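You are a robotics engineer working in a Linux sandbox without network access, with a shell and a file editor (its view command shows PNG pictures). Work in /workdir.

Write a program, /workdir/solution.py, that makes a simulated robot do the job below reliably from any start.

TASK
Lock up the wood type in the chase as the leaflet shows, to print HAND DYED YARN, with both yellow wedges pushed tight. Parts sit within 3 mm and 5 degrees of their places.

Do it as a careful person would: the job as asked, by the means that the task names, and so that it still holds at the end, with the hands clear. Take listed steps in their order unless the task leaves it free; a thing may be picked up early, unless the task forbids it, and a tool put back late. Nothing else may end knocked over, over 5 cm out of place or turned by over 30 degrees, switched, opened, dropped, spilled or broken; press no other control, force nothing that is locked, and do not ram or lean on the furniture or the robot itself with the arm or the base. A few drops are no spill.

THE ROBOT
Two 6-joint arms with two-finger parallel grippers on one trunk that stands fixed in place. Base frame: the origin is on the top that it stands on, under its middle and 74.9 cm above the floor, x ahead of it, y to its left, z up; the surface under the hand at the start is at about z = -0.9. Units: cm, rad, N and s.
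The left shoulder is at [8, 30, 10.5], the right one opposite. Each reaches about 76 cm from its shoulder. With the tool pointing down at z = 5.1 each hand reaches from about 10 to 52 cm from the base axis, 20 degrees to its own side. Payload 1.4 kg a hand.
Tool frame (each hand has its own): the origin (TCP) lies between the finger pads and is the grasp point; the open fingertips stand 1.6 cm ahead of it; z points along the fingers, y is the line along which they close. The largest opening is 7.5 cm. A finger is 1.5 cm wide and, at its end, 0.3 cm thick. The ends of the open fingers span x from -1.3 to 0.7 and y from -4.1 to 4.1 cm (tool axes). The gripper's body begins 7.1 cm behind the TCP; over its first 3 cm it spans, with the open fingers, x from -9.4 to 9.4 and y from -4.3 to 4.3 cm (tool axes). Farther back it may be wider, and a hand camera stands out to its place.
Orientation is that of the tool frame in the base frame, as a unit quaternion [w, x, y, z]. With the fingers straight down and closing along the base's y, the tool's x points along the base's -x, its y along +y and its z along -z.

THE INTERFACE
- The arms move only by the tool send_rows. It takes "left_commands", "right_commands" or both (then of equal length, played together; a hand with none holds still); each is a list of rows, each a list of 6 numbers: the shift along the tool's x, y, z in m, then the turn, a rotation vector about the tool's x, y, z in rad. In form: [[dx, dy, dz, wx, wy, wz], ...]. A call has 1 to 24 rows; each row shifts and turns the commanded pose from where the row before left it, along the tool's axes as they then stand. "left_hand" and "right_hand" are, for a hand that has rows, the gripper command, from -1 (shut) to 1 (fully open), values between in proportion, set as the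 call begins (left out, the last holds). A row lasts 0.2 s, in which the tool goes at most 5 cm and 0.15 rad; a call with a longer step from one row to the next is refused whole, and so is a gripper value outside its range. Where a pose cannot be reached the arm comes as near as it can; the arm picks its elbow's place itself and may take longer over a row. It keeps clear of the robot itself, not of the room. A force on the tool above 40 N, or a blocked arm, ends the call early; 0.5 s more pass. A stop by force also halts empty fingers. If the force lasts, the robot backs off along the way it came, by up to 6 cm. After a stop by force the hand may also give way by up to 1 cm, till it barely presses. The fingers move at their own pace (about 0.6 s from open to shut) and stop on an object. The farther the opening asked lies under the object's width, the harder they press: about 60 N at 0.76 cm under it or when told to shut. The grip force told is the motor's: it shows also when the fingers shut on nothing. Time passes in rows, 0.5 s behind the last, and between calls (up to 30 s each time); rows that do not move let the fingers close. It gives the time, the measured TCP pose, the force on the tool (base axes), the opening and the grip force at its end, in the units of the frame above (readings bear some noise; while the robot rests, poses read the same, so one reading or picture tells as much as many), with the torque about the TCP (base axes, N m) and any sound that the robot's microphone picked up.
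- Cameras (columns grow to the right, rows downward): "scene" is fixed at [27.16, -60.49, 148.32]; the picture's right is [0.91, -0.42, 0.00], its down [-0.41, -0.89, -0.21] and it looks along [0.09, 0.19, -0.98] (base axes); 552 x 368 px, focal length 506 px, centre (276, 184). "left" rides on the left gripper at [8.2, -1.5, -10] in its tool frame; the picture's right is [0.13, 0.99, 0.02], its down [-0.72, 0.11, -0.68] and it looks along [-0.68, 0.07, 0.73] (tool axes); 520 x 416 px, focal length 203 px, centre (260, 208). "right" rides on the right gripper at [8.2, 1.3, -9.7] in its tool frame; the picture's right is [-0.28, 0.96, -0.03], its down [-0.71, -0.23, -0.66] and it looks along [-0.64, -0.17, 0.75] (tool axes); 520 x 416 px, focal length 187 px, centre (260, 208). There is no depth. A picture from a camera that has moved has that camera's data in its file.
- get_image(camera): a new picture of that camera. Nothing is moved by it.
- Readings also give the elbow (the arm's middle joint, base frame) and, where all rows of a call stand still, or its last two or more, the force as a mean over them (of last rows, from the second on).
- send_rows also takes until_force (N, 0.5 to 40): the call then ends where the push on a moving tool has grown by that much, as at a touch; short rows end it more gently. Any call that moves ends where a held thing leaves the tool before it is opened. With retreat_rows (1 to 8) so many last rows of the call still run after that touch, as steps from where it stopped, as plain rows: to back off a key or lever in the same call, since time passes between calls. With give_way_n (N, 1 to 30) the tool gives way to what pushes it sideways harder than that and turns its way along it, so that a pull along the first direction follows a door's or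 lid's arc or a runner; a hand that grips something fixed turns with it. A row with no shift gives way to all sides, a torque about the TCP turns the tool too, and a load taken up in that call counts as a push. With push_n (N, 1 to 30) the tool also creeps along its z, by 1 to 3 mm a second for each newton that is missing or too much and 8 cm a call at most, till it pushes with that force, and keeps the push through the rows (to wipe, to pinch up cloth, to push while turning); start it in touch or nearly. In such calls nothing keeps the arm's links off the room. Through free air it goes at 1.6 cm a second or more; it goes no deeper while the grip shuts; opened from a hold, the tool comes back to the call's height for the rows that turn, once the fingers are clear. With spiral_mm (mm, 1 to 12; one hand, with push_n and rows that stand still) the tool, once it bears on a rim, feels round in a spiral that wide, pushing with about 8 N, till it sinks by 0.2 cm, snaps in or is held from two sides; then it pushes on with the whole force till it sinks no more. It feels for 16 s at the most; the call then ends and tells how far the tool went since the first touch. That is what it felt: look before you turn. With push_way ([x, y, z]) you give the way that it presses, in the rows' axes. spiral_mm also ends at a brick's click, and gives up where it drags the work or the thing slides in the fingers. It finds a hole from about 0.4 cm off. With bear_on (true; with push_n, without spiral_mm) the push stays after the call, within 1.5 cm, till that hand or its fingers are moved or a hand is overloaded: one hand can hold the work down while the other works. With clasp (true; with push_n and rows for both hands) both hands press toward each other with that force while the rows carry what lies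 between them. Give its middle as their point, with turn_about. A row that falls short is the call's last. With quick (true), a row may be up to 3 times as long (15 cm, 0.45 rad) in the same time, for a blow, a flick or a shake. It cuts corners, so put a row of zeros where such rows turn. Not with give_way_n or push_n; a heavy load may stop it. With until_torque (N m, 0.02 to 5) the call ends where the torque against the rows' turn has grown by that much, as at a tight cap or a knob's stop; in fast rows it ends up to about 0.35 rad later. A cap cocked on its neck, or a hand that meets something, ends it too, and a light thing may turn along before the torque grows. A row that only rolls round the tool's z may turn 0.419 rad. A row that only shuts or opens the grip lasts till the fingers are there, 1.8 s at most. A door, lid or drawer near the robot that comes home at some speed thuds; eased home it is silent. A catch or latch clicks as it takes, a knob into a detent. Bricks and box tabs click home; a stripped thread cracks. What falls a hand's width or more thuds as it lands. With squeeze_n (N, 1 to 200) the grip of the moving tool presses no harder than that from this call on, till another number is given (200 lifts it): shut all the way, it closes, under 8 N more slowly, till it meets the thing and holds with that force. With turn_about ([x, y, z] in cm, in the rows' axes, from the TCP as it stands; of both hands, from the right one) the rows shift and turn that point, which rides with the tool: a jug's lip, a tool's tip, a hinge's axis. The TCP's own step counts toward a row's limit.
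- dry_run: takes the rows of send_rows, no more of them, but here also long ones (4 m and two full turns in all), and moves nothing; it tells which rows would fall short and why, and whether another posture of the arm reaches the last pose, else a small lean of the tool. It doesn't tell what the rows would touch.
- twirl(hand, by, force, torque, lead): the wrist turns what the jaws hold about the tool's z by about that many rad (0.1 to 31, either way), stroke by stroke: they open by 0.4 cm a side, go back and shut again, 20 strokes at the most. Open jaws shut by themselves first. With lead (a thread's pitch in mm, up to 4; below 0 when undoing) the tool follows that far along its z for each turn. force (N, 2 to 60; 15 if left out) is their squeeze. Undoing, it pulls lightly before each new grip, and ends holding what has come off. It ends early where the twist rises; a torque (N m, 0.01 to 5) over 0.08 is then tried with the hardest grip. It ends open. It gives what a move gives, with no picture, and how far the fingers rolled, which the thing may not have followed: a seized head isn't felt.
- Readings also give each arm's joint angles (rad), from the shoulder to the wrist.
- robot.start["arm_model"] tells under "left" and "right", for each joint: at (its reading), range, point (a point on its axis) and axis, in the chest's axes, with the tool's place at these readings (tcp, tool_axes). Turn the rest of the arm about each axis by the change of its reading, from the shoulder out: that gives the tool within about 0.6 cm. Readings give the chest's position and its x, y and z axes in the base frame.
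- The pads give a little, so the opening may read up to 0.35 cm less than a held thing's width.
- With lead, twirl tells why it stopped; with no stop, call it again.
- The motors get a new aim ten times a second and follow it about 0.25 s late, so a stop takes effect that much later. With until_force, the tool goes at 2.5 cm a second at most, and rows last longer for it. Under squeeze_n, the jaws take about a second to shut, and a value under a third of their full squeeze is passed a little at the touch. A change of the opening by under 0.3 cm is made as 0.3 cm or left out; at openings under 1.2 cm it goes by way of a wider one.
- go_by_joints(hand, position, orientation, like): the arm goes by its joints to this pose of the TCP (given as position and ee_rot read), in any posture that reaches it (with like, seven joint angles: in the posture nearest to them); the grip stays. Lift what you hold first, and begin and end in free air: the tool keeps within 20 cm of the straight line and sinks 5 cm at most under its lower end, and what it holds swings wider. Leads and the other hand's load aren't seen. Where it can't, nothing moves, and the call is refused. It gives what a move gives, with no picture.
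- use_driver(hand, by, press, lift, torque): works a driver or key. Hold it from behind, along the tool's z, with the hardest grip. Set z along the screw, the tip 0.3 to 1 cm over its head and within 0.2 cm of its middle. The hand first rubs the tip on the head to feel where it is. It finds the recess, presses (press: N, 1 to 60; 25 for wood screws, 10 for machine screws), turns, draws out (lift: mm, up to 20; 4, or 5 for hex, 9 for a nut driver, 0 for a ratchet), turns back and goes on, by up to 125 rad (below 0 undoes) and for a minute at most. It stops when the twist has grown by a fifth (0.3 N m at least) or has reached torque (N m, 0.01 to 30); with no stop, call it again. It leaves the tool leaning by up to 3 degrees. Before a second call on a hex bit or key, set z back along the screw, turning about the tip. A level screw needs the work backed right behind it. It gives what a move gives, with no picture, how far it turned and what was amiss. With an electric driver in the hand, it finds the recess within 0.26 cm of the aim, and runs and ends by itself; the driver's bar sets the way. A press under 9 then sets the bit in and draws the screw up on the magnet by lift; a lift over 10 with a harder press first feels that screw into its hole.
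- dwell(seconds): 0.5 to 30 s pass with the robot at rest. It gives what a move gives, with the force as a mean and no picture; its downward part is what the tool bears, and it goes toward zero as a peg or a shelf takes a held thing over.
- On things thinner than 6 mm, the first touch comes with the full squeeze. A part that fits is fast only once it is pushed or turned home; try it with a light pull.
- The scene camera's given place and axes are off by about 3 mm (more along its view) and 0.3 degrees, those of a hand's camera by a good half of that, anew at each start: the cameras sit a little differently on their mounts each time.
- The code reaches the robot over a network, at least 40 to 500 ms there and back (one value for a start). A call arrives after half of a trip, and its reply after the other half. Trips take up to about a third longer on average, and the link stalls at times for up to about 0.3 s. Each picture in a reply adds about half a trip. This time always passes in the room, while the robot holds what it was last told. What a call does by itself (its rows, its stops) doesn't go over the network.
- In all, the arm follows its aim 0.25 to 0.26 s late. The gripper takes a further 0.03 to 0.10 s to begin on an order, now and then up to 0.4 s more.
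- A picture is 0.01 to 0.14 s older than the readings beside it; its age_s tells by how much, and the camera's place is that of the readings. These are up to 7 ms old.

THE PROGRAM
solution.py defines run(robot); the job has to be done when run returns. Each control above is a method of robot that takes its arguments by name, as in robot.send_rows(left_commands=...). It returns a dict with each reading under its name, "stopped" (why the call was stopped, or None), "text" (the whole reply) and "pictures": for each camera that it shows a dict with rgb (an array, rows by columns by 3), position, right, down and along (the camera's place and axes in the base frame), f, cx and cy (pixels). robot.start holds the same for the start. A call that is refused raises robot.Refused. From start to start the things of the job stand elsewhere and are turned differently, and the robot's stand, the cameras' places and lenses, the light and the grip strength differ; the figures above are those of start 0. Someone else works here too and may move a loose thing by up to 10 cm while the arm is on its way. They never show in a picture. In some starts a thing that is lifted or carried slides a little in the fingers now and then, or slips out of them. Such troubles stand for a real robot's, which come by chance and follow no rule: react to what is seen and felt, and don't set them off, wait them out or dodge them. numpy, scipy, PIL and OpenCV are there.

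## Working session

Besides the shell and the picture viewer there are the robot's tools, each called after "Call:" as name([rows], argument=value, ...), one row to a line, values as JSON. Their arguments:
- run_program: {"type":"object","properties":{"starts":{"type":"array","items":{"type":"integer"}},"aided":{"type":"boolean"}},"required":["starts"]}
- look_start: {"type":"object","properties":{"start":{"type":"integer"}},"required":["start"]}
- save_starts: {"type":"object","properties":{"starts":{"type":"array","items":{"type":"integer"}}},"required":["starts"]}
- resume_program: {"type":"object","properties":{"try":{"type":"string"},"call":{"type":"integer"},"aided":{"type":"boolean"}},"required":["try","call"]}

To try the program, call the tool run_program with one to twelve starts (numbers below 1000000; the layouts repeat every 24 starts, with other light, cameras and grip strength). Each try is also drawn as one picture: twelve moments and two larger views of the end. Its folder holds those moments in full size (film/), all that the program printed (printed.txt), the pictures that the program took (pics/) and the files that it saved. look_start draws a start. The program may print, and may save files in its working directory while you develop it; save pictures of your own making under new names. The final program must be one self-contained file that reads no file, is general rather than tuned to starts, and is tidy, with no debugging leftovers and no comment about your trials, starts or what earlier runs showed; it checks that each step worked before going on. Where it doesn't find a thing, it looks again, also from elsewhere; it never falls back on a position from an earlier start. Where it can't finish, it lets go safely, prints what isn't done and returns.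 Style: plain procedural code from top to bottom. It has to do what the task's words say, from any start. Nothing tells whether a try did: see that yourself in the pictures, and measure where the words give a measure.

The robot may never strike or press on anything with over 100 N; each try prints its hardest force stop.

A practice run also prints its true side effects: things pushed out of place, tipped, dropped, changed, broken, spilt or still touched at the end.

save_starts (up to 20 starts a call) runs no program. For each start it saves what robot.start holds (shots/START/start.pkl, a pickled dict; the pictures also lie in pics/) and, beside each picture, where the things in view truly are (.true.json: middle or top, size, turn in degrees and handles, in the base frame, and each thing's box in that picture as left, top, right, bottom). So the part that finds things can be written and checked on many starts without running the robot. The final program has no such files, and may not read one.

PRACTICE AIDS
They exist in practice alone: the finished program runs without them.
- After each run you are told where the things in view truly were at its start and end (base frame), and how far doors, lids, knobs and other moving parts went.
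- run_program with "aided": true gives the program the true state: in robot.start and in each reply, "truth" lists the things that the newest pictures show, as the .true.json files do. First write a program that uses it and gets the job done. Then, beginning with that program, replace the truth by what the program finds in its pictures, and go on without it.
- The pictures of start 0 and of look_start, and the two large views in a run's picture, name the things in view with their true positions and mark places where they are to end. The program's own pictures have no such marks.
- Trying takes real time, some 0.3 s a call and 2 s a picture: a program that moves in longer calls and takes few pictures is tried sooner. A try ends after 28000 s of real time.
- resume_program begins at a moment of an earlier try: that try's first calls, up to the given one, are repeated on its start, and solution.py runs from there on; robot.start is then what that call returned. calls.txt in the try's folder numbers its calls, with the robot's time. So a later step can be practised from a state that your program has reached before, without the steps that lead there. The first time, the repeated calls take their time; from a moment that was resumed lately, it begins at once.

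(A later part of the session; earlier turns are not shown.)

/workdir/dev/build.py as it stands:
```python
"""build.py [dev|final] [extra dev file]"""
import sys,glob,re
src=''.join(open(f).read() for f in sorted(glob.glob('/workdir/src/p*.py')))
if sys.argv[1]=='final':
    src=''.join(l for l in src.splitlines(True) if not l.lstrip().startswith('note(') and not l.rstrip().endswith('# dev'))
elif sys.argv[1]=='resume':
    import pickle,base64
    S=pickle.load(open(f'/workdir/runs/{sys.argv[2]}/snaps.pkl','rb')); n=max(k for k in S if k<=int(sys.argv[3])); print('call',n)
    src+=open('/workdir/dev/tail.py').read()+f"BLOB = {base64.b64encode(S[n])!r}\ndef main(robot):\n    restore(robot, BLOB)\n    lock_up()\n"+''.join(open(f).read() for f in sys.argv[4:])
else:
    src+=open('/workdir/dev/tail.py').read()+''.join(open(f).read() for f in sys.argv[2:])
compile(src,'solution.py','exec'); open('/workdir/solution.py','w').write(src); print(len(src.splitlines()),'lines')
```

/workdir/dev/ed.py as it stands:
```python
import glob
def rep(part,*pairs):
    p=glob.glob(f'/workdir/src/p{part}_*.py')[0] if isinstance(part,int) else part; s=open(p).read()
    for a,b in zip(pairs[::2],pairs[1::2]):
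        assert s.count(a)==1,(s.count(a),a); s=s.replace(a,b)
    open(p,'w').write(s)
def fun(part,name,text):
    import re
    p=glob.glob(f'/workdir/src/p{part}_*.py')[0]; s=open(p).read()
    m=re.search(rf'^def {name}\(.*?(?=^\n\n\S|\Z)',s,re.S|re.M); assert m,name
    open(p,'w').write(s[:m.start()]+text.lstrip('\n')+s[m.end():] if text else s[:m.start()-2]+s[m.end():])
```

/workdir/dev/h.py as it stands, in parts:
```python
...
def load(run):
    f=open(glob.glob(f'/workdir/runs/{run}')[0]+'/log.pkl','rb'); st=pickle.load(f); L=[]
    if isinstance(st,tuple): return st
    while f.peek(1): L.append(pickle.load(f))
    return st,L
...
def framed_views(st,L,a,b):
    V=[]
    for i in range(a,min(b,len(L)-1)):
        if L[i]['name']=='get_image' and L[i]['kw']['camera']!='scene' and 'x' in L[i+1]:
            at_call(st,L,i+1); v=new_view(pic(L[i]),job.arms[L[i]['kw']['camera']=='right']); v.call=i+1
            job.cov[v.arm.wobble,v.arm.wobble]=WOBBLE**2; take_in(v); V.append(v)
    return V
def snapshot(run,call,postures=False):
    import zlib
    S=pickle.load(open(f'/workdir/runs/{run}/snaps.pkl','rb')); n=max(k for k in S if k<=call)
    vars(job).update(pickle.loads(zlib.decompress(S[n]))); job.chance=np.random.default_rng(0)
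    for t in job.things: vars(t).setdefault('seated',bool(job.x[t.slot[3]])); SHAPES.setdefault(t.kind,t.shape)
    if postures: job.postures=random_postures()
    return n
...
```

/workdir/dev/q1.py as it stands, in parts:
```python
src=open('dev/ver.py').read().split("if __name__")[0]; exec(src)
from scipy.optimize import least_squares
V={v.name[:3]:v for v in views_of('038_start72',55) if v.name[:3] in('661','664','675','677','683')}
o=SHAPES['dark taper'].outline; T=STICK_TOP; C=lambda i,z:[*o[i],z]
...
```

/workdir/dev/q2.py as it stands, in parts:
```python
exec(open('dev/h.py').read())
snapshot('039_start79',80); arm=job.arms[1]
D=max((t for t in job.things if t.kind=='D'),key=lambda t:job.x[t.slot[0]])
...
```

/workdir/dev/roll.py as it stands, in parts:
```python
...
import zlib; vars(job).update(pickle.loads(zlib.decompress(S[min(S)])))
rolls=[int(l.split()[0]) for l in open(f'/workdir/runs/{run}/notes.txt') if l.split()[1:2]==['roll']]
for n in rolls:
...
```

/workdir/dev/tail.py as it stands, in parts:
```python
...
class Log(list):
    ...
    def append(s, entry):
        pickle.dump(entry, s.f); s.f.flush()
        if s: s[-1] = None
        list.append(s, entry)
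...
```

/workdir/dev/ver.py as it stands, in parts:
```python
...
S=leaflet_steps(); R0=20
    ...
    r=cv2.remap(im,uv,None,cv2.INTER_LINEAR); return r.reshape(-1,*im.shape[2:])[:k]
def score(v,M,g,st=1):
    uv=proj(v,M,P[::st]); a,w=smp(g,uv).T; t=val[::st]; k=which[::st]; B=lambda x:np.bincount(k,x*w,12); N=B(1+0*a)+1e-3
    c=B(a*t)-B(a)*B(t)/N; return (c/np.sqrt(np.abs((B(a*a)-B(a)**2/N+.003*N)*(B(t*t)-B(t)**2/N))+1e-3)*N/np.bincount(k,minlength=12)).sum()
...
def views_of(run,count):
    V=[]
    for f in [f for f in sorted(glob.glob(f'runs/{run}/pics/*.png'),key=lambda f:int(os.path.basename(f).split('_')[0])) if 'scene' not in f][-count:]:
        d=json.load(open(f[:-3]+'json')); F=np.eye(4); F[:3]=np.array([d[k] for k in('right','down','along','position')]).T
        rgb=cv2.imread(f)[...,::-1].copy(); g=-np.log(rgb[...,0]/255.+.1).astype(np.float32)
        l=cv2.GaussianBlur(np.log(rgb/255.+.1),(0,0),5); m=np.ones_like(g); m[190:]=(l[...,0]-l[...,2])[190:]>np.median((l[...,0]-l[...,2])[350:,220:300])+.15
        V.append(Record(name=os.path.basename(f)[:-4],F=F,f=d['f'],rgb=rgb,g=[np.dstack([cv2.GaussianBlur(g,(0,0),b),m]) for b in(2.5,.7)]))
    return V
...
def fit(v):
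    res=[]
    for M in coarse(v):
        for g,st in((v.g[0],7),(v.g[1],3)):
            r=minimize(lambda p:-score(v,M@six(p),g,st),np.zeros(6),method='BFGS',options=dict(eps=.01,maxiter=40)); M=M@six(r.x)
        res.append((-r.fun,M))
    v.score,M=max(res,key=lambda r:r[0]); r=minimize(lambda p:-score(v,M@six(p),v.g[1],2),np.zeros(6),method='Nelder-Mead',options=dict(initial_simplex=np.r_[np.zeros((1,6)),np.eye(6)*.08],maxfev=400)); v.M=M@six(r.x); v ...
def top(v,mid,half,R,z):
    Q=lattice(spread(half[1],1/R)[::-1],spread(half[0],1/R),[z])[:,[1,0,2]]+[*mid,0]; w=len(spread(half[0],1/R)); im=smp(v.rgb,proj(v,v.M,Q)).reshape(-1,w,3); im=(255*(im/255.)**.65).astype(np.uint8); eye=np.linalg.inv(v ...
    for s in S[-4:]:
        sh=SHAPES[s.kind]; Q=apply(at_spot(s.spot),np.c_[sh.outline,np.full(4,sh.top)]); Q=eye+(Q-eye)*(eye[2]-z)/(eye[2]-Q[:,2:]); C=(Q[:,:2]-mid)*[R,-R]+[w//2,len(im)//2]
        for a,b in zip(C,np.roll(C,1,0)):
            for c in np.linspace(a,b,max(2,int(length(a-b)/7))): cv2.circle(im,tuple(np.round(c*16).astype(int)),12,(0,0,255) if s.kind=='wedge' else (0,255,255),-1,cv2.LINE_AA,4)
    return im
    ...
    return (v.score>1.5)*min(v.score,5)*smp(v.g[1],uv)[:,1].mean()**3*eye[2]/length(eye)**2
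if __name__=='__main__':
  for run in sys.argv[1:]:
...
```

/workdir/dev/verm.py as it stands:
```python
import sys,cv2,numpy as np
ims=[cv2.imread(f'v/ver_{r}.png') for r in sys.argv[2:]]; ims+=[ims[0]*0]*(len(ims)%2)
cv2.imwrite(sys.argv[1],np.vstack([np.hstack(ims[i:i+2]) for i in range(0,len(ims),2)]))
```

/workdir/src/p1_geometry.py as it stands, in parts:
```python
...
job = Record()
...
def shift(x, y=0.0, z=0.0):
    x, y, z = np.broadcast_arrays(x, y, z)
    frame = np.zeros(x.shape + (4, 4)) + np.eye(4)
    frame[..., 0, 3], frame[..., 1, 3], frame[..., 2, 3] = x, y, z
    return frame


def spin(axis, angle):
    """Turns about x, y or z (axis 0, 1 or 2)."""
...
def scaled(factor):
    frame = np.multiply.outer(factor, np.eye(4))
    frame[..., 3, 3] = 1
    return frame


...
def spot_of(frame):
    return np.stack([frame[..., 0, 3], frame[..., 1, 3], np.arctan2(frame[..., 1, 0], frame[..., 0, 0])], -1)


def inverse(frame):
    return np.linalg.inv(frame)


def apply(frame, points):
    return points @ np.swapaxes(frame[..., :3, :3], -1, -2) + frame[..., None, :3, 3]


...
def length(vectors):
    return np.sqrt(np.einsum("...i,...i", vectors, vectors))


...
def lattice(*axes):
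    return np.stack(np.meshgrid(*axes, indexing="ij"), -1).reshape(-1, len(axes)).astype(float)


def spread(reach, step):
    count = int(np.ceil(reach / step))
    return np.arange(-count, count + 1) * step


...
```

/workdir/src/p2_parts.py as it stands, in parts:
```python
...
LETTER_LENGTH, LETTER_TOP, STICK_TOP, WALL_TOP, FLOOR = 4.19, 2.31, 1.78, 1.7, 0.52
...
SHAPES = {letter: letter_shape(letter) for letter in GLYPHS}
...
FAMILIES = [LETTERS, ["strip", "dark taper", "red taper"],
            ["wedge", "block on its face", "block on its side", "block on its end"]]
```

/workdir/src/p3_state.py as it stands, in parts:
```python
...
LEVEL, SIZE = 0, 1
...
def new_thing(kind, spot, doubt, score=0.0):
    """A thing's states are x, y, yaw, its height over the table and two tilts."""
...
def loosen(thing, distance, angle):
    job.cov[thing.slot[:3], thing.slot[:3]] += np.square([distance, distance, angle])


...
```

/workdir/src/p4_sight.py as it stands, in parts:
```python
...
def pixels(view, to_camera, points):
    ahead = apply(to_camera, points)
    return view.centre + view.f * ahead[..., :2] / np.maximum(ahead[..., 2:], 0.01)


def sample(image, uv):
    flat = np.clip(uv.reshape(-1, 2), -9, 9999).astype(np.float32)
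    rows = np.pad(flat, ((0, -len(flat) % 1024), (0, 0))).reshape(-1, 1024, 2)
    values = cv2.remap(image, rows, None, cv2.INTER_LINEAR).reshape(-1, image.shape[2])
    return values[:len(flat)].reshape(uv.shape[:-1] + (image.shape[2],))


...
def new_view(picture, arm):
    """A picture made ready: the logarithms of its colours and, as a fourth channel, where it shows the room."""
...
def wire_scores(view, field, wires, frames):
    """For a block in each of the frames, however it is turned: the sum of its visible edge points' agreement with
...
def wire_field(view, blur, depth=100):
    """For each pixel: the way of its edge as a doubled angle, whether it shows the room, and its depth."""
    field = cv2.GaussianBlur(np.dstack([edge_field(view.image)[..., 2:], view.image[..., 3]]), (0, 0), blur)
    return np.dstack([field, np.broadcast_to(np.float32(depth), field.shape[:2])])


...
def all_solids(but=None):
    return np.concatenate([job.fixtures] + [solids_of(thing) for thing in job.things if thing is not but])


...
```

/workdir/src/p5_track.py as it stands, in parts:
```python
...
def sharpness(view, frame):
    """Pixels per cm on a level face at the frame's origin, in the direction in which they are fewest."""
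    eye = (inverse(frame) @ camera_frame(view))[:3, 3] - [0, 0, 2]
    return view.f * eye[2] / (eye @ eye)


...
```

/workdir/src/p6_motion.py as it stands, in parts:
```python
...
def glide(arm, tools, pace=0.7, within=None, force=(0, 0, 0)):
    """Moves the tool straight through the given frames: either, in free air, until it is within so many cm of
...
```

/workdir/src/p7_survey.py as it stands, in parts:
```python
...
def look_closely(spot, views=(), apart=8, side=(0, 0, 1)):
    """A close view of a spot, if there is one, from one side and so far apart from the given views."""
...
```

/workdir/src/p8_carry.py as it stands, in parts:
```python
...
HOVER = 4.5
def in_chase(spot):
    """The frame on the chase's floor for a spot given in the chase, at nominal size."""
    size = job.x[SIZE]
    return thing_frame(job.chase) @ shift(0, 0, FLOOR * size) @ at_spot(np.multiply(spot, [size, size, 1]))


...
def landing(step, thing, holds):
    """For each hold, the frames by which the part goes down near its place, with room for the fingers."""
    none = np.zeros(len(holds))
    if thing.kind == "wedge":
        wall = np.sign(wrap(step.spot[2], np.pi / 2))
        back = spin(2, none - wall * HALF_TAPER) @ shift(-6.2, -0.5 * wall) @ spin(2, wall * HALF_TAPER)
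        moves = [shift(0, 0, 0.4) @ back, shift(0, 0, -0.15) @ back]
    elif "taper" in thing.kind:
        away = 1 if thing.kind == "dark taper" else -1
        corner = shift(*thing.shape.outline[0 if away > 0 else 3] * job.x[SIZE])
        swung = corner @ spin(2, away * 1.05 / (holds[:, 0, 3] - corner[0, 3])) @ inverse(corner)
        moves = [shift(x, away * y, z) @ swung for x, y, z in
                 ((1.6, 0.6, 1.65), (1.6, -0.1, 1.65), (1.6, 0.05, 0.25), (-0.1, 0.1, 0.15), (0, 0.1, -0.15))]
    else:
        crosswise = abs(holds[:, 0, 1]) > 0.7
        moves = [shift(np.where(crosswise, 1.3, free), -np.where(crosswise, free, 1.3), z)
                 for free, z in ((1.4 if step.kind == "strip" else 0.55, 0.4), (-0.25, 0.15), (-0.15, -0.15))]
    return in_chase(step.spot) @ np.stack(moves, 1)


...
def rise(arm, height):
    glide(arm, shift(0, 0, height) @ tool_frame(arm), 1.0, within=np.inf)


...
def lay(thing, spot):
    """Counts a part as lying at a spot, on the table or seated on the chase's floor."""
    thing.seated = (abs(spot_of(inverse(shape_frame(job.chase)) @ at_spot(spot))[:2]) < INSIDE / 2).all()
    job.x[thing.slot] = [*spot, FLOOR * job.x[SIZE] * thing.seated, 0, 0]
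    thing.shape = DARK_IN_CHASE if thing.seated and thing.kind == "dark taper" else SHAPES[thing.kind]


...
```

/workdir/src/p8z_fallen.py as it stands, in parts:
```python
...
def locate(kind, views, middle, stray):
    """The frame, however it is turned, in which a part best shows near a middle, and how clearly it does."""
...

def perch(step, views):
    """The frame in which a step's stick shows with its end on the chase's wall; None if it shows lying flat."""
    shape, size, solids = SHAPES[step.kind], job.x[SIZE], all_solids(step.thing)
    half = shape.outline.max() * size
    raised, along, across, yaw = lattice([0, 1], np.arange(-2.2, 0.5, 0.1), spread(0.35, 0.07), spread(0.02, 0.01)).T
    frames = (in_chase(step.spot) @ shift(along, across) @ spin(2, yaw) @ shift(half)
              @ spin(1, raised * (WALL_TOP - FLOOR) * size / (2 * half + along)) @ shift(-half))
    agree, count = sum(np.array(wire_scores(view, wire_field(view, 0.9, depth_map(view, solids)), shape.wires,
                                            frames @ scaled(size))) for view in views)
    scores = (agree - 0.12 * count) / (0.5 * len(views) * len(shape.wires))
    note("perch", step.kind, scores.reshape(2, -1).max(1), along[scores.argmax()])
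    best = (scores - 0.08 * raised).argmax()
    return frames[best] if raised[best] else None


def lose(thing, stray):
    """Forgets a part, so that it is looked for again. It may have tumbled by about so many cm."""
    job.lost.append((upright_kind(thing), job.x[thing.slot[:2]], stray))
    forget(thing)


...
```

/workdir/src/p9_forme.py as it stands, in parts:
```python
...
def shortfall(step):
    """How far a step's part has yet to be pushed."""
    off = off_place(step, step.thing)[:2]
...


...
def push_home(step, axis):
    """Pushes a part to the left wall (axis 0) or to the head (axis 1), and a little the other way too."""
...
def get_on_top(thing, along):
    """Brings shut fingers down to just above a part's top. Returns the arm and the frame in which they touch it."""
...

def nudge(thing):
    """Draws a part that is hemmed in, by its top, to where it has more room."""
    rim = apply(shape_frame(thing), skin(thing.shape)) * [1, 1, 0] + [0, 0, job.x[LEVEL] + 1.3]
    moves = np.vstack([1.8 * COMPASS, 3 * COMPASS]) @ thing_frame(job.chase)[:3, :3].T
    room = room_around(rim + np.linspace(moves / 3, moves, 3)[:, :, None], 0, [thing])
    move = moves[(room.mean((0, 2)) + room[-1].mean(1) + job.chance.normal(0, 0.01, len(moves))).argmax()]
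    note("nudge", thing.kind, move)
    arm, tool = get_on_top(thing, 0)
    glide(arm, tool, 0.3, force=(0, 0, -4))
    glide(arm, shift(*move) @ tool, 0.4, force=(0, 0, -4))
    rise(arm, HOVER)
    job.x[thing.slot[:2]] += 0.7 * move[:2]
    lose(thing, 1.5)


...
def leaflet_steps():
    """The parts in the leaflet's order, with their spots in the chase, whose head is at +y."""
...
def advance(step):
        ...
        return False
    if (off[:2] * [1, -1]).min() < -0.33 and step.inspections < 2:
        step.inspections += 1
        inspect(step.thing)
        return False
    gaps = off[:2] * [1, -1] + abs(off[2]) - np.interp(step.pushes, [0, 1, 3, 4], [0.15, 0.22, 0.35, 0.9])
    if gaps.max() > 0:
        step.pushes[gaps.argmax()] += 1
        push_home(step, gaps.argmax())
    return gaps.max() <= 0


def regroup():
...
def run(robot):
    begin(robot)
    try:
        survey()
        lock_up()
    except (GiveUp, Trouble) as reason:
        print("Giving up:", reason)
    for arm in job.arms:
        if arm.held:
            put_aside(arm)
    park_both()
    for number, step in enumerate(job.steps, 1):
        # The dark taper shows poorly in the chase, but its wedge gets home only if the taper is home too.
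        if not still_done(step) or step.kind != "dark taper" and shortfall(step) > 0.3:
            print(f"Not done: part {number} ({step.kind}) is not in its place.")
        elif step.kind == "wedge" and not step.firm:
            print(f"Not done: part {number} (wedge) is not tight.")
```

```bash
cd /workdir && python - <<'E'
exec(open('dev/ed.py').read())
s=open('src/p8z_fallen.py').read(); a=s.index('def perch('); b=s.index('def lose(')
s=s[:a]+'''def overhang(step, views):
    """How far the views show a stick's end to lie on the chase's wall; 0 if the stick lies flat."""
    shape, size, solids = SHAPES[step.kind], job.x[SIZE], all_solids(step.thing)
    half = shape.outline.max() * size
    wires = shape.wires[(shape.wires[:, 0, 0] < 0) & (shape.wires[:, 0, 2] > 0)]
    over, across, yaw = lattice(np.arange(-0.25, 2.2, 0.1), spread(0.28, 0.07), spread(0.01, 0.01)).T
    frames = (in_chase(step.spot) @ shift(-over, across) @ spin(2, yaw) @ shift(half)
              @ spin(1, (over > 0.1) * (WALL_TOP - FLOOR) * size / (2 * half - over)) @ shift(-half) @ scaled(size))
    agree, count = sum(np.array(wire_scores(view, wire_field(view, 0.9, depth_map(view, solids)), wires, frames))
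                       for view in views)
    note("perch", step.kind, np.array([(agree / (count + 3))[k].max() for k in (over < 0.1, over > 0.1)]))
    return (over * (over > 0.1))[(agree / (count + 3)).argmax()]


'''+s[b:]
open('src/p8z_fallen.py','w').write(s)
E
cat > dev/q4.py <<'E'
exec(open('dev/ver.py').read().split("if __name__")[0].replace('def top(','def top_(').replace('def score(','def score_(').replace('-score(','-score_('))
import re,itertools
last=[]
def note(*a): last.append(a)
_dm=depth_map
def depth_map(v,s):
    if not hasattr(v,'dm'): v.dm=_dm(v,s)
    return v.dm
def test(name,V):
    end=in_chase(S[14].spot)@shift(-6); V=[v for v in V if sharpness(v,end)>5.5 and sample(v.image,pixels(v,inverse(v.frame)@end,lattice([-3,0],[-1,1],[2,3])))[:,3].mean()>.8][:7]; R=[]
    for k in (1,2,3):
        r=[]
        for c in itertools.combinations(V,k):
            if all(length((a.frame-b.frame)[:3,3])>6 for a,b in itertools.combinations(c,2)): overhang(S[14],c); r.append(np.diff(last[-1][2])[0])
        R.append(np.percentile(r,[0,50,100]) if r else '')
    print(name,len(V),*R,flush=True)
if sys.argv[1]=='bad':
    snapshot('039_start79',80); job.x[LEVEL]=0; job.x[SIZE]=1; job.things=[job.chase]; job.x[job.chase.slot]=0; job.fixtures=job.fixtures[:0]; V=[]
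    for s in S[:15]: s.thing=new_thing(s.kind,s.spot,.1,1); lay(s.thing,s.spot)
    for v in views_of('038_start72',55):
        if v.name[:3] in('683','690','761','763','775','782','802','814'):
            fit(v); job.arms[1].gap=0 if v.name[:3] in('683','685','690','763','775','780') else 4
            w=new_view(dict(f=v.f,rgb=v.rgb,cx=260,cy=208),job.arms[1]); M=v.M.copy(); M[:3]/=np.cbrt(np.linalg.det(M)); w.frame=shift(0,0,FLOOR)@inverse(M); V.append(w)
    test('bad',V)
else:
  for run in sys.argv[1:]:
    st,L=load(run); c=[int(l.split()[0]) for l in open(f'runs/{run}/notes.txt') if re.match(r'\d+ off dark',l)][-1]
    V=framed_views(st,L,c-9,c+90); job.chase=[t for t in job.things if t.kind=='chase'][0]; S[14].thing=[t for t in job.things if t.kind=='dark taper'][0]; test(run,V)
E
(python dev/q4.py bad; python dev/q4.py 036_start{41,42,53} 023_start5{2,4}) > /tmp/a 2>&1 & python dev/q4.py 036_start{55,56} 024_start{57,59} 023_start{32,50,51}; wait; cat /tmp/a
```

```text
036_start55 0   
036_start56 7 [-0.22 -0.14 -0.09] [-0.26 -0.25 -0.23] 
024_start57 5 [-0.22 -0.12 -0.03] [-0.28 -0.22 -0.17] [-0.32 -0.28 -0.21]
024_start59 2 [-0.14 -0.14 -0.13] [-0.07 -0.07 -0.07] 
023_start32 6 [-0.25 -0.18 -0.05] [-0.26 -0.21 -0.17] [-0.3 -0.3 -0.3]
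023_start50 0   
023_start51 5 [-0.22 -0.2  -0.18] [-0.3  -0.28 -0.26] 
bad 3 [0.06 0.13 0.16] [0.09 0.1  0.12] 
036_start41 7 [-0.21 -0.11 -0.07] [-0.26 -0.2  -0.14] [-0.26 -0.22 -0.18]
036_start42 2 [-0.11 -0.08 -0.05] [-0.14 -0.14 -0.14] 
036_start53 7 [-0.22 -0.14 -0.06] [-0.24 -0.2  -0.12] [-0.21 -0.19 -0.17]
023_start52 1 [-0.16 -0.16 -0.16]  
023_start54 5 [-0.22 -0.1  -0.07]  
```

```bash
cd /workdir && python - <<'E'
exec(open('dev/ed.py').read())
rep('src/p8z_fallen.py','np.arange(-0.25, 2.2, 0.1)','np.arange(-0.25, 3.5, 0.1)')
rep('src/p9_forme.py','''def nudge(thing):
    """Draws a part that is hemmed in, by its top, to where it has more room."""
''','''def draw_by_top(thing, move):
    arm, tool = get_on_top(thing, 0)
    glide(arm, tool, 0.3, force=(0, 0, -4))
    glide(arm, shift(*move) @ tool, 0.4, force=(0, 0, -4))
    rise(arm, HOVER)
    job.x[thing.slot[:2]] += 0.7 * move[:2]


def nudge(thing):
    """Draws a part that is hemmed in to where it has more room."""
''','''    arm, tool = get_on_top(thing, 0)
    glide(arm, tool, 0.3, force=(0, 0, -4))
    glide(arm, shift(*move) @ tool, 0.4, force=(0, 0, -4))
    rise(arm, HOVER)
    job.x[thing.slot[:2]] += 0.7 * move[:2]
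    lose(thing, 1.5)
''','''    draw_by_top(thing, move)
    lose(thing, 1.5)


def bed_down(step):
    """True if a step's stick lies flat. One whose end lies on the chase's wall is drawn off it."""
    place, views = in_chase(step.spot), []
    for _ in range(3):
        views += filter(None, [look_closely((place @ shift(-6))[:2, 3], views)])
    over = overhang(step, views) if views else 0
    if over:
        note("overhang", over)
        lay(step.thing, spot_of(place @ shift(-over)))
        draw_by_top(step.thing, (over + 1) / 0.7 * place[:3, 0])
        loosen(step.thing, 0.5, 0.03)
        step.pushes = [0, 0]
        push_home(step, 1)
    return not over
''','''        push_home(step, gaps.argmax())
    return gaps.max() <= 0
''','''        push_home(step, gaps.argmax())
        return False
    return step.kind != "dark taper" or bed_down(step)
''','''and shortfall(step) > 0.3:''','''and abs(shortfall(step)) > 0.3:''')
E
cat > dev/m_perch.py <<'E'

_set_down = set_down
_done = set()
def set_down(thing, way_down, in_place):
    if in_place and thing.kind in FAMILIES[1] and thing.kind not in _done:
        _done.add(thing.kind); over = np.random.uniform(0.4, 0.9); note("INJECT perch", thing.kind, over)
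        step = next(s for s in job.steps if s.thing is thing)
        def wrong(hold):
            frames = way_down(hold); frames[:, :2, 3] = frames[-1, :2, 3] - over * in_chase(step.spot)[:2, 0]
            return frames
        return _set_down(thing, wrong, False)
    return _set_down(thing, way_down, in_place)
E
for r in 036_start56 036_start55 036_start53 036_start41; do echo $r $(grep -n "off strip loose\|off dark taper loose" runs/$r/notes.txt | cut -d: -f2 | awk '{printf "%s%s ",$1,substr($3,1,1)}'); done; python dev/build.py dev dev/m_perch.py
```

```text
036_start56 168s 313s 335s 352s 370s 383s 397s 410s 567d
036_start55 306s 515s 526s 537s 548s 567s 737d 757d 771d 792d 814d 833d
036_start53 204s 223s 240s 401s 421s 440s 461s 480s 500s 518s 539s 558s 578s 763d
036_start41 235s 583s 592s 607s 627s 648s 911d 929d 948d 970d 985d 1000d 1013d 1026d 1045d 1066d 1084d
2704 lines
```

Call:
run_program(starts=[72,79,74,65], aided=true)

```text
start 72: the program ran to its end; ended at 2182 s after 904 calls; force stops 0; side effects: none; picture: runs/040_start72/film.png
truly, at the start (base frame, cm): iron chase middle [44.9, -22.7, 0.0], turned -31.0 degrees; letter d block middle [15.0, -24.6, 0.3], turned 140.0 degrees; letter n block middle [66.8, -18.4, 0.3], turned -104.0 degrees; letter a block middle [42.6, -3.5, 0.3], turned 3.0 degrees; letter h block middle [35.4, -7.1, 0.3], turned 16.0 degrees; furniture strip middle [57.6, -28.7, 0.0], turned 60.0 degrees; letter d block middle [31.1, -36.2, 0.3], turned -168.0 degrees; letter e block middle [63.8, -51.5, 0.3], turned 160.0 degrees; letter y block middle [34.2, 0.5, 0.3], turned -32.0 degrees; letter d block middle [13.4, 2.3, 0.3], turned 54.0 degrees; furniture strip middle [36.1,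 -44.9, 0.0], turned 42.0 degrees; letter n block middle [10.6, -15.4, 0.3], turned 86.0 degrees; letter r block middle [20.5, -38.3, 0.3], turned 10.0 degrees; letter a block middle [28.7, -13.4, 0.3], turned 54.0 degrees; letter y block middle [76.2, -25.7, 0.3], turned -38.0 degrees; dark taper stick middle [63.6, -33.3, 0.0], turned 54.0 degrees
truly, at the end (base frame, cm): iron chase middle [44.9, -22.7, 0.0], turned -31.0 degrees; letter d block middle [48.6, -22.9, 0.8], turned -31.0 degrees; letter n block middle [37.1, -22.3, 0.8], turned -31.0 degrees; letter a block middle [48.5, -16.5, 0.8], turned -31.0 degrees; letter h block middle [51.4, -18.2, 0.8], turned -31.0 degrees; furniture strip middle [42.9, -22.6, 0.6], turned -31.0 degrees; letter d block middle [42.8, -13.0, 0.8], turned -31.0 degrees; letter e block middle [42.7, -19.3, 0.8], turned -31.0 degrees; letter y block middle [45.6, -21.0, 0.8], turned -31.0 degrees; letter d block middle [40.0, -17.7, 0.8], turned -31.0 degrees; furniture strip middle [45.7, -17.9, 0.6], turned -31.0 degrees; letter n block middle [45.6, -14.7, 0.8], turned 149.0 degrees; letter r block middle [39.7, -23.9, 0.8], turned -31.0 degrees; letter a block middle [42.5, -25.5, 0.8], turned -31.0 degrees; letter y block middle [45.6, -27.4, 0.8], turned -31.0 degrees; dark taper stick middle [51.4, -24.5, 0.6], turned 59.0 degrees
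calls 904 real 2235 cpu 263 mem 513

start 79: the program ran to its end; ended at 2633 s after 1056 calls; force stops 0; side effects: none; picture: runs/040_start79/film.png
truly, at the start (base frame, cm): iron chase middle [41.0, -19.7, 0.9], turned -38.0 degrees; letter d block middle [81.5, -21.2, 1.2], turned 28.0 degrees; letter n block middle [33.2, 1.0, 1.2], turned 123.0 degrees; letter h block middle [24.2, -37.8, 1.2], turned -104.0 degrees; furniture strip middle [56.8, -30.4, 0.9], turned -120.0 degrees; letter e block middle [14.7, -19.6, 1.2], turned -29.0 degrees; letter y block middle [0.2, -14.5, 1.2], turned 81.0 degrees; letter d block middle [22.1, 13.3, 1.2], turned -22.0 degrees; furniture strip middle [78.5, -38.0, 0.9], turned 63.0 degrees; letter n block middle [33.6, -46.2, 1.2], turned 37.0 degrees; letter r block middle [15.5, -4.5, 1.2], turned 110.0 degrees; letter a block middle [13.8, 9.5, 1.2], turned -67.0 degrees; letter y block middle [27.1, -9.9, 1.2], turned 169.0 degrees; dark taper stick middle [32.7, -34.8, 0.9], turned -24.0 degrees; red taper stick middle [63.1, -56.3, 0.9], turned 153.0 degrees; wedge quoin middle [63.3, -17.0, 1.0], turned -50.0 degrees
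truly, at the end (base frame, cm): iron chase middle [41.0, -19.7, 0.9], turned -38.0 degrees; letter d block middle [44.8, -20.3, 1.7], turned -38.0 degrees; letter n block middle [33.2, -18.3, 1.7], turned 142.0 degrees; letter a block middle [38.3, -22.3, 1.7], turned -38.0 degrees; letter h block middle [48.2, -15.9, 1.7], turned -38.0 degrees; furniture strip middle [42.4, -14.9, 1.4], turned 142.0 degrees; letter d block middle [36.6, -14.0, 1.7], turned -38.0 degrees; letter e block middle [39.2, -15.9, 1.7], turned -38.0 degrees; letter y block middle [41.9, -18.0, 1.7], turned -38.0 degrees; letter d block middle [40.0, -9.6, 1.7], turned -38.0 degrees; furniture strip middle [39.0, -19.3, 1.4], turned -38.0 degrees; letter n block middle [42.7, -11.6, 1.7], turned -38.0 degrees; letter r block middle [35.6, -20.2, 1.7], turned -38.0 degrees; letter a block middle [45.4, -13.7, 1.7], turned -38.0 degrees; letter y block middle [41.2, -24.5, 1.7], turned -38.0 degrees; dark taper stick middle [47.4, -22.2, 1.4], turned 52.0 degrees
calls 1056 real 2631 cpu 315 mem 551

start 74: the program ran to its end; ended at 2371 s after 941 calls; force stops 0; side effects: none; picture: runs/040_start74/film.png
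truly, at the start (base frame, cm): iron chase middle [31.4, 4.7, 0.1], turned -98.0 degrees; letter d block middle [32.8, 31.2, 0.4], turned -92.0 degrees; letter n block middle [48.1, 9.4, 0.4], turned -60.0 degrees; letter a block middle [53.2, 32.2, 0.4], turned 171.0 degrees; letter h block middle [44.6, -8.9, 0.4], turned 36.0 degrees; furniture strip middle [14.9, -9.6, 0.1], turned 2.0 degrees; letter d block middle [20.3, 25.8, 0.4], turned -100.0 degrees; letter e block middle [26.2, 25.3, 0.4], turned -3.0 degrees; letter y block middle [33.9, 23.8, 0.4], turned -91.0 degrees; letter d block middle [1.4, -17.9, 0.4], turned -61.0 degrees; furniture strip middle [22.8, -20.1, 0.1], turned 166.0 degrees; letter n block middle [47.4, 26.0, 0.4], turned -12.0 degrees; letter r block middle [46.3, 2.5, 0.4], turned 79.0 degrees; letter a block middle [28.8, 37.7, 0.4], turned -168.0 degrees; letter y block middle [10.0, 10.0, 0.4], turned -144.0 degrees; dark taper stick middle [31.1, -13.7, 0.1], turned 172.0 degrees
truly, at the end (base frame, cm): iron chase middle [31.4, 4.7, 0.1], turned -98.0 degrees; letter d block middle [34.0, 11.3, 0.9], turned -98.0 degrees; letter n block middle [28.6, 12.1, 0.9], turned -98.0 degrees; letter a block middle [27.8, 5.8, 0.9], turned -98.0 degrees; letter h block middle [38.1, 0.5, 0.9], turned 82.0 degrees; furniture strip middle [36.1, 6.0, 0.7], turned -98.0 degrees; letter d block middle [39.5, 10.6, 0.9], turned -98.0 degrees; letter e block middle [33.6, 8.2, 0.9], turned -98.0 degrees; letter y block middle [27.3, 2.2, 0.9], turned -98.0 degrees; letter d block middle [32.7, 1.3, 0.9], turned -98.0 degrees; furniture strip middle [30.6, 6.7, 0.7], turned -98.0 degrees; letter n block middle [39.0, 7.3, 0.9], turned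 -98.0 degrees; letter r block middle [28.2, 9.1, 0.9], turned -98.0 degrees; letter a block middle [38.6, 3.9, 0.9], turned -98.0 degrees; letter y block middle [33.2, 4.8, 0.9], turned -98.0 degrees; dark taper stick middle [32.3, -2.0, 0.7], turned -8.0 degrees
calls 941 real 2461 cpu 392 mem 521

start 65: the program ran to its end; ended at 2376 s after 889 calls; force stops 0; side effects: none; picture: runs/040_start65/film.png
truly, at the start (base frame, cm): iron chase middle [48.1, -26.0, 0.0], turned -49.0 degrees; letter d block middle [56.8, -37.2, 0.3], turned -75.0 degrees; letter n block middle [68.1, -61.5, 0.3], turned -95.0 degrees; letter a block middle [34.2, -39.2, 0.3], turned -18.0 degrees; letter h block middle [66.9, -28.5, 0.3], turned -47.0 degrees; furniture strip middle [72.6, -38.9, 0.1], turned 115.0 degrees; letter d block middle [20.4, -29.3, 0.3], turned 36.0 degrees; letter e block middle [12.4, -16.1, 0.3], turned -112.0 degrees; letter y block middle [45.8, 11.9, 0.3], turned -15.0 degrees; letter d block middle [19.0, -11.0, 0.3], turned 145.0 degrees; furniture strip middle [42.7, -49.3, 0.1], turned -46.0 degrees; letter n block middle [27.6, -15.9, 0.3], turned 125.0 degrees; letter r block middle [33.4, -12.5, 0.3], turned 161.0 degrees; letter a block middle [25.4, -7.9, 0.3], turned 131.0 degrees; letter y block middle [44.2, -5.5, 0.3], turned -163.0 degrees; dark taper stick middle [46.2, -68.5, 0.1], turned 54.0 degrees
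truly, at the end (base frame, cm): iron chase middle [48.1, -26.0, 0.0], turned -49.0 degrees; letter d block middle [45.1, -19.9, 0.8], turned -49.0 degrees; letter n block middle [41.1, -23.3, 0.8], turned -49.0 degrees; letter a block middle [45.1, -27.9, 0.8], turned -49.0 degrees; letter h block middle [55.4, -23.8, 0.8], turned -49.0 degrees; furniture strip middle [46.3, -25.3, 0.6], turned -49.0 degrees; letter d block middle [51.5, -27.2, 0.8], turned -49.0 degrees; letter e block middle [47.1, -22.2, 0.8], turned -49.0 degrees; letter y block middle [47.4, -30.5, 0.8], turned -49.0 degrees; letter d block middle [49.0, -16.5, 0.8], turned -49.0 degrees; furniture strip middle [50.3, -21.8, 0.6], turned -49.0 degrees; letter n block middle [51.1, -18.8, 0.8], turned -49.0 degrees; letter r block middle [43.0, -25.5, 0.8], turned -49.0 degrees; letter a block middle [53.3, -21.3, 0.8], turned -49.0 degrees; letter y block middle [49.2, -24.6, 0.8], turned -49.0 degrees; dark taper stick middle [53.5, -29.6, 0.6], turned 41.0 degrees
calls 889 real 2382 cpu 232 mem 503
```

```bash
cd /workdir; python - <<'E'
import re
for s in (72,79,74,65):
    out=[];on=0
    for l in open(f'runs/040_start{s}/notes.txt'):
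        w=l.split()
        if len(w)<2: continue
        if w[1]=='INJECT': on=w[3]; out.append('\n  '+w[0]+' '+w[3]+':')
        elif on and w[1]=='off' and w[2]!=on: on=0
        elif on and w[1] in('perch','overhang','TROUBLE','score'): out.append(' '.join(w[1:]).replace('dark taper ','')[:40]+';')
        elif on and w[1] in('nudge','fetch','pushed','located'): out.append(w[1][:3]+(w[2] if w[1]=='pushed' else w[-2][0] if w[1]=='located' else ''))
    print(s,*out)
E
grep -h " drag D" runs/040_start79/notes.txt | cut -c1-70; grep -h "end wedge\|end red" runs/040*/notes.txt | cut -d' ' -f3- | cut -d']' -f1 | tr '\n' ';'
```

```text
72 
  174 strip: score strip 0.55; locF fet pus1 pus0 
  602 dark: score 0.57; locF fet pus0 perch [0.46 0.33]; 
  714 red: score red taper 0.68; locF fet fet pus1 pus0
79 
  221 strip: score strip 0.54; locF fet pus1 
  685 dark: score 0.49; locF fet fet pus0 perch [0.52 0.31]; 
  804 red: score red taper 0.55; locF fet fet pus1 pus0
74 
  184 strip: score strip 0.56; locF fet pus1 pus0 
  625 dark: score 0.47; locF fet TROUBLE stopped in row 7 (right hand): t; score 0.45; locF fet fet pus0 perch [0.43 0.28]; 
  750 red: score red taper 0.58; locF fet fet pus1 pus0
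65 
  183 strip: score strip 0.56; locF fet pus1 
  586 dark: score 0.52; locF fet pus0 perch [0.52 0.32]; 
  661 red: score red taper 0.64; locF nud score red taper 0.59; locF fet fet pus1 pus0
354 drag D [ 82.01 -20.99   0.5 ] inf 3.71 [-2.84  4.16  0.  ]
363 drag D [ 79.41 -17.36   0.49] inf 3.92 [-3.88  4.24  0.  ]
374 drag D [ 76.87 -14.85   0.47] inf 2.08 [-5.57 -1.58  0.  ]
383 drag D [ 71.54 -15.89   0.45] inf 1.97 [-3.41 -4.93  0.  ]
red taper [ 0.14  0.03 -0.25;wedge [ 0.04 -0.04  0.2 ;wedge [-0.03 -0.05  0.01;red taper [-0.55  0.05 -0.27;wedge [ 0.01 -0.01  0.17;wedge [ 0.23 -0.03  0.02;red taper [ 0.03  0.07 -0.28;wedge [ 0.    0.   -0.05;wedge [ 0.17 -0.04  0.33;red taper [ 0.1   0.08 -0.41;wedge [ 0.   -0.03  0.28;wedge [ 0.06 -0.06 -0.02;
```

```bash
cd /workdir && (python dev/ver.py 040_start{72,79} >/dev/null & python dev/ver.py 040_start{74,65} >/dev/null; wait); python dev/verm.py v/m1.png 040_start{72,79,74,65}; python -c "
import cv2; im=cv2.imread('v/m1.png'); cv2.imwrite('v/m1.png',cv2.resize(im,None,fx=.8,fy=.8,interpolation=cv2.INTER_AREA))"
cat > dev/m_blind.py <<'E'

_set_down, _follow, _bed = set_down, follow, bed_down
_done = set()
def set_down(thing, way_down, in_place):
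    if in_place and thing.kind == "dark taper" and thing.kind not in _done:
        _done.update([thing.kind, "blind"]); over = np.random.uniform(0.4, 0.9); note("INJECT perch", thing.kind, over)
        step = next(s for s in job.steps if s.thing is thing)
        def wrong(hold):
            frames = way_down(hold); frames[:, :2, 3] = frames[-1, :2, 3] - over * in_chase(step.spot)[:2, 0]
            return frames
        _set_down(thing, wrong, False)
        job.x[thing.slot[:2]] += (over + 0.3) * in_chase(step.spot)[:2, 0]
        return
    return _set_down(thing, way_down, in_place)
def follow(view, thing, open_, trials):
    if thing.kind == "dark taper" and "blind" in _done:
        thing.seen = job.looks
        return None
    return _follow(view, thing, open_, trials)
def bed_down(step):
    _done.discard("blind")
    return _bed(step)
E
grep -h "off dark taper loose" runs/040_start{72,74,65}/notes.txt | tr '\n' ' '; python dev/build.py resume 040_start72 598 dev/m_blind.py
```

```text
571 off dark taper loose 595 off dark taper loose 625 off dark taper loose 596 off dark taper loose 617 off dark taper loose 649 off dark taper loose 665 off dark taper loose 684 off dark taper loose 550 off dark taper loose 579 off dark taper loose 612 off dark taper loose call 595
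2718 lines
```

View /workdir/v/m1.png

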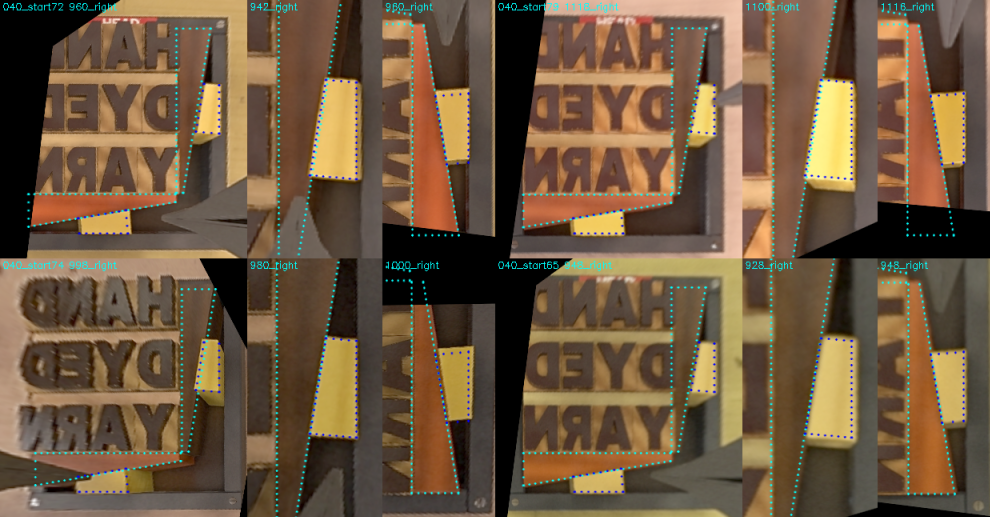

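Call:
resume_program(try="040_start72", call=595, aided=true)

```text
start 72: the program ran to its end; ended at 2521 s after 404 calls; force stops 0; side effects: none; picture: runs/041_start72/film.png
truly, at the start (base frame, cm): iron chase middle [44.9, -22.7, 0.0], turned -31.0 degrees; letter d block middle [15.0, -24.6, 0.3], turned 140.0 degrees; letter n block middle [66.8, -18.4, 0.3], turned -104.0 degrees; letter a block middle [42.6, -3.5, 0.3], turned 3.0 degrees; letter h block middle [35.4, -7.1, 0.3], turned 16.0 degrees; furniture strip middle [57.6, -28.7, 0.0], turned 60.0 degrees; letter d block middle [31.1, -36.2, 0.3], turned -168.0 degrees; letter e block middle [63.8, -51.5, 0.3], turned 160.0 degrees; letter y block middle [34.2, 0.5, 0.3], turned -32.0 degrees; letter d block middle [13.4, 2.3, 0.3], turned 54.0 degrees; furniture strip middle [36.1, -44.9, 0.0], turned 42.0 degrees; letter n block middle [10.6, -15.4, 0.3], turned 86.0 degrees; letter r block middle [20.5, -38.3, 0.3], turned 10.0 degrees; letter a block middle [28.7, -13.4, 0.3], turned 54.0 degrees; letter y block middle [76.2, -25.7, 0.3], turned -38.0 degrees; dark taper stick middle [63.6, -33.3, 0.0], turned 54.0 degrees
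truly, at the end (base frame, cm): iron chase middle [44.9, -22.7, 0.0], turned -31.0 degrees; letter d block middle [48.6, -22.9, 0.8], turned -31.0 degrees; letter n block middle [37.1, -22.3, 0.8], turned -31.0 degrees; letter a block middle [48.5, -16.5, 0.8], turned -31.0 degrees; letter h block middle [51.4, -18.2, 0.8], turned -31.0 degrees; furniture strip middle [42.9, -22.6, 0.6], turned -31.0 degrees; letter d block middle [42.8, -13.0, 0.8], turned -31.0 degrees; letter e block middle [42.7, -19.3, 0.8], turned -31.0 degrees; letter y block middle [45.6, -21.0, 0.8], turned -31.0 degrees; letter d block middle [40.0, -17.7, 0.8], turned -31.0 degrees; furniture strip middle [45.7, -17.9, 0.6], turned -31.0 degrees; letter n block middle [45.6, -14.7, 0.8], turned 149.0 degrees; letter r block middle [39.7, -23.9, 0.8], turned -31.0 degrees; letter a block middle [42.5, -25.5, 0.8], turned -31.0 degrees; letter y block middle [45.6, -27.4, 0.8], turned -31.0 degrees; dark taper stick middle [51.4, -24.5, 0.6], turned 59.0 degrees
calls 404 real 1108 cpu 126 mem 361
```

```bash
cd /workdir && sed -n '/INJECT/,/off red/p' runs/041_start72/notes.txt | grep -v "descend\|anchor\|push plan\|slid\|grip\|deliver" | cut -c1-60 | sed 's/dark taper //' | tr '\n' ';'; python - <<'E'
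exec(open('dev/h.py').read())
st,L=load('041_start72'); p=None; print()
for i,l in enumerate(L[:200]):
    for t in l.get('r',{}).get('truth',[]):
        if 'dark' in t['name'] and t['centre']!=p: p=t['centre']; print(i,p,end='; ')
E
```

```text
7 INJECT perch 0.46;22 off [ 0.84 -0.14  6.27] ;30 pushed 0 0.84;32 off [-0.   -0.12  1.28] ;40 perch [0.21 0.56];40 overhang 0.75;51 pushed 1 1.00;55 off [-0.04 -0.32 -0.29] ;60 pushed 1 0.32;62 off [ 0.29  0.24 -1.25] ;67 pushed 0 0.29;69 off [-0.03  0.24  0.17] ;77 perch [0.21 0.55];77 overhang 0.75;88 pushed 1 0.99;92 off [ 0.05  0.41 -0.29] ;101 score 0.45;101 located [ 52.58 -23.72  -2.11   1.25  -0.01  ;101 off loose;101 fetch [ 52.58 -23.72  -2.11] right 11.51 at [;109 TROUBLE stopped in row 3 (right hand): the held thing le;110 off loose;110 nudge [ 0.44 -1.75  0.  ];124 score 0.51;124 located [ 53.07 -23.62  -2.06   1.26   0.01  ;124 off loose;124 nudge [-1.54 -2.57  0.  ];138 score 0.51;138 located [ 52.99 -23.83  -2.06   1.23   0.01  ;138 off loose;138 nudge [-0.92 -1.54  0.  ];151 score 0.53;151 located [ 52.98 -23.85  -2.06   1.27   0.01  ;151 off loose;151 nudge [-0.92 -1.54  0.  ];164 score 0.53;164 located [ 52.96 -23.93  -2.06   1.26   0.01  ;164 off loose;164 nudge [-0.92 -1.54  0.  ];177 score 0.53;177 located [ 52.93 -24.04  -2.07   1.27   0.01  ;177 off loose;177 nudge [-1.54 -2.57  0.  ];191 score 0.56;191 located [ 52.69 -24.68  -2.09   0.52   0.    ;191 off [ 0.61 -0.17  0.97] ;198 pushed 0 0.61;200 off [ 0.02 -0.02  0.02] ;208 perch [0.51 0.32];208 off red taper loose;
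0 [49.8, -42.8, 0.0]; 5 [49.7, -42.8, 0.0]; 6 [49.8, -42.8, 4.2]; 7 [52.5, -24.5, 5.0]; 9 [52.4, -24.6, 3.4]; 11 [52.4, -24.5, 3.5]; 12 [52.6, -24.5, 3.4]; 13 [52.4, -24.5, 2.3]; 14 [52.5, -24.5, 2.3]; 15 [52.6, -24.4, 1.2]; 29 [51.7, -24.0, 1.2]; 44 [51.7, -24.1, 1.2]; 66 [51.7, -24.0, 1.2]; 108 [52.1, -23.9, 1.2]; 114 [52.2, -23.9, 1.2]; 127 [52.1, -24.2, 1.2]; 154 [52.0, -24.3, 1.2]; 167 [52.0, -24.4, 1.2]; 180 [51.8, -24.9, 0.6]; 197 [51.4, -24.5, 0.6]; 
```

```bash
cd /workdir; cat > dev/q5.py <<'E'
exec(open('dev/h.py').read())
import re
S=leaflet_steps()
for run in sys.argv[1:]:
    st,L=load(run); N=[l for l in open(f'runs/{run}/notes.txt') if re.match(r'\d+ off dark',l)]; c=int(N[-1].split()[0])
    V=framed_views(st,L,c-9,c+(1 if run[:3]=='040' else 90)); job.chase=[t for t in job.things if t.kind=='chase'][0]; job.things=[t for t in job.things if t.kind!='dark taper']; fr=in_chase(S[14].spot)
    W=[]
    for v in sorted(V,key=lambda v:-sharpness(v,fr)*sample(v.image,pixels(v,inverse(v.frame)@fr,lattice([-6,0,6],[-1,1],[2])))[:,3].mean()):
        if len(W)<4 and sharpness(v,fr)>3 and all(length((v.frame-w.frame)[:3,3])>6 for w in W): W.append(v)
    F,sc=locate('dark taper',W,fr[:2,3],1); o=np.c_[SHAPES['dark taper'].outline,np.zeros(4)]
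    print(run[4:],len(W),round(sc,2),abs(apply(inverse(fr)@F,o)-o).max(0),end='; ',flush=True)
E
python dev/q5.py 040_start{72,79} 036_start{41,42,53} 023_start5{2,4} > /tmp/a 2>&1 & python dev/q5.py 040_start{74,65} 036_start{55,56} 024_start{57,59} 023_start{32,51}; wait; cat /tmp/a; echo; python - <<'E'
import glob,re,numpy as np
for f in sorted(glob.glob('/workdir/runs/0[234]*/notes.txt')):
    if '041' in f: continue
    p=None;mv=None
    for l in open(f):
        m=re.match(r'\d+ (located|nudge) (.*?) \[([^\]]*)',l)
        if not m: continue
        v=np.array(m[3].split()[:2],float)
        if m[1]=='nudge': mv=v
        else:
            if mv is not None and p is not None: print(m[2][:3],'%.1f/%.1f'%((v-p)@mv/np.linalg.norm(mv),np.linalg.norm(mv)),end='; ')
            p=v;mv=None
E
```

```text
start74 3 0.36 [0.31 0.08 0.54]; start65 2 0.53 [0.27 0.24 0.17]; start55 4 0.31 [0.27 0.04 0.39]; start56 4 0.4 [0.04 0.07 0.21]; start57 4 0.35 [0.05 0.07 0.15]; start59 4 0.45 [0.1  0.11 0.23]; start32 4 0.34 [0.05 0.06 0.25]; start51 4 0.31 [0.12 0.09 0.34]; start72 2 0.57 [0.26 1.72 0.17]; start79 2 0.49 [0.18 0.02 0.42]; start41 4 0.45 [0.03 0.24 0.18]; start42 4 0.55 [0.36 3.26 2.11]; start53 4 0.27 [0.12 0.18 0.33]; start52 4 0.35 [0.07 0.02 0.17]; start54 4 0.37 [0.27 3.22 1.92]; 
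str 4.2/1.8; str 3.5/1.8; dar 0.3/3.0; dar 0.3/1.8; dar 0.5/3.0; dar 0.7/3.0; str 0.5/3.0; str 0.5/3.0; str 0.4/3.0; str 0.3/3.0; str 0.9/3.0; red 0.9/3.0; 
```

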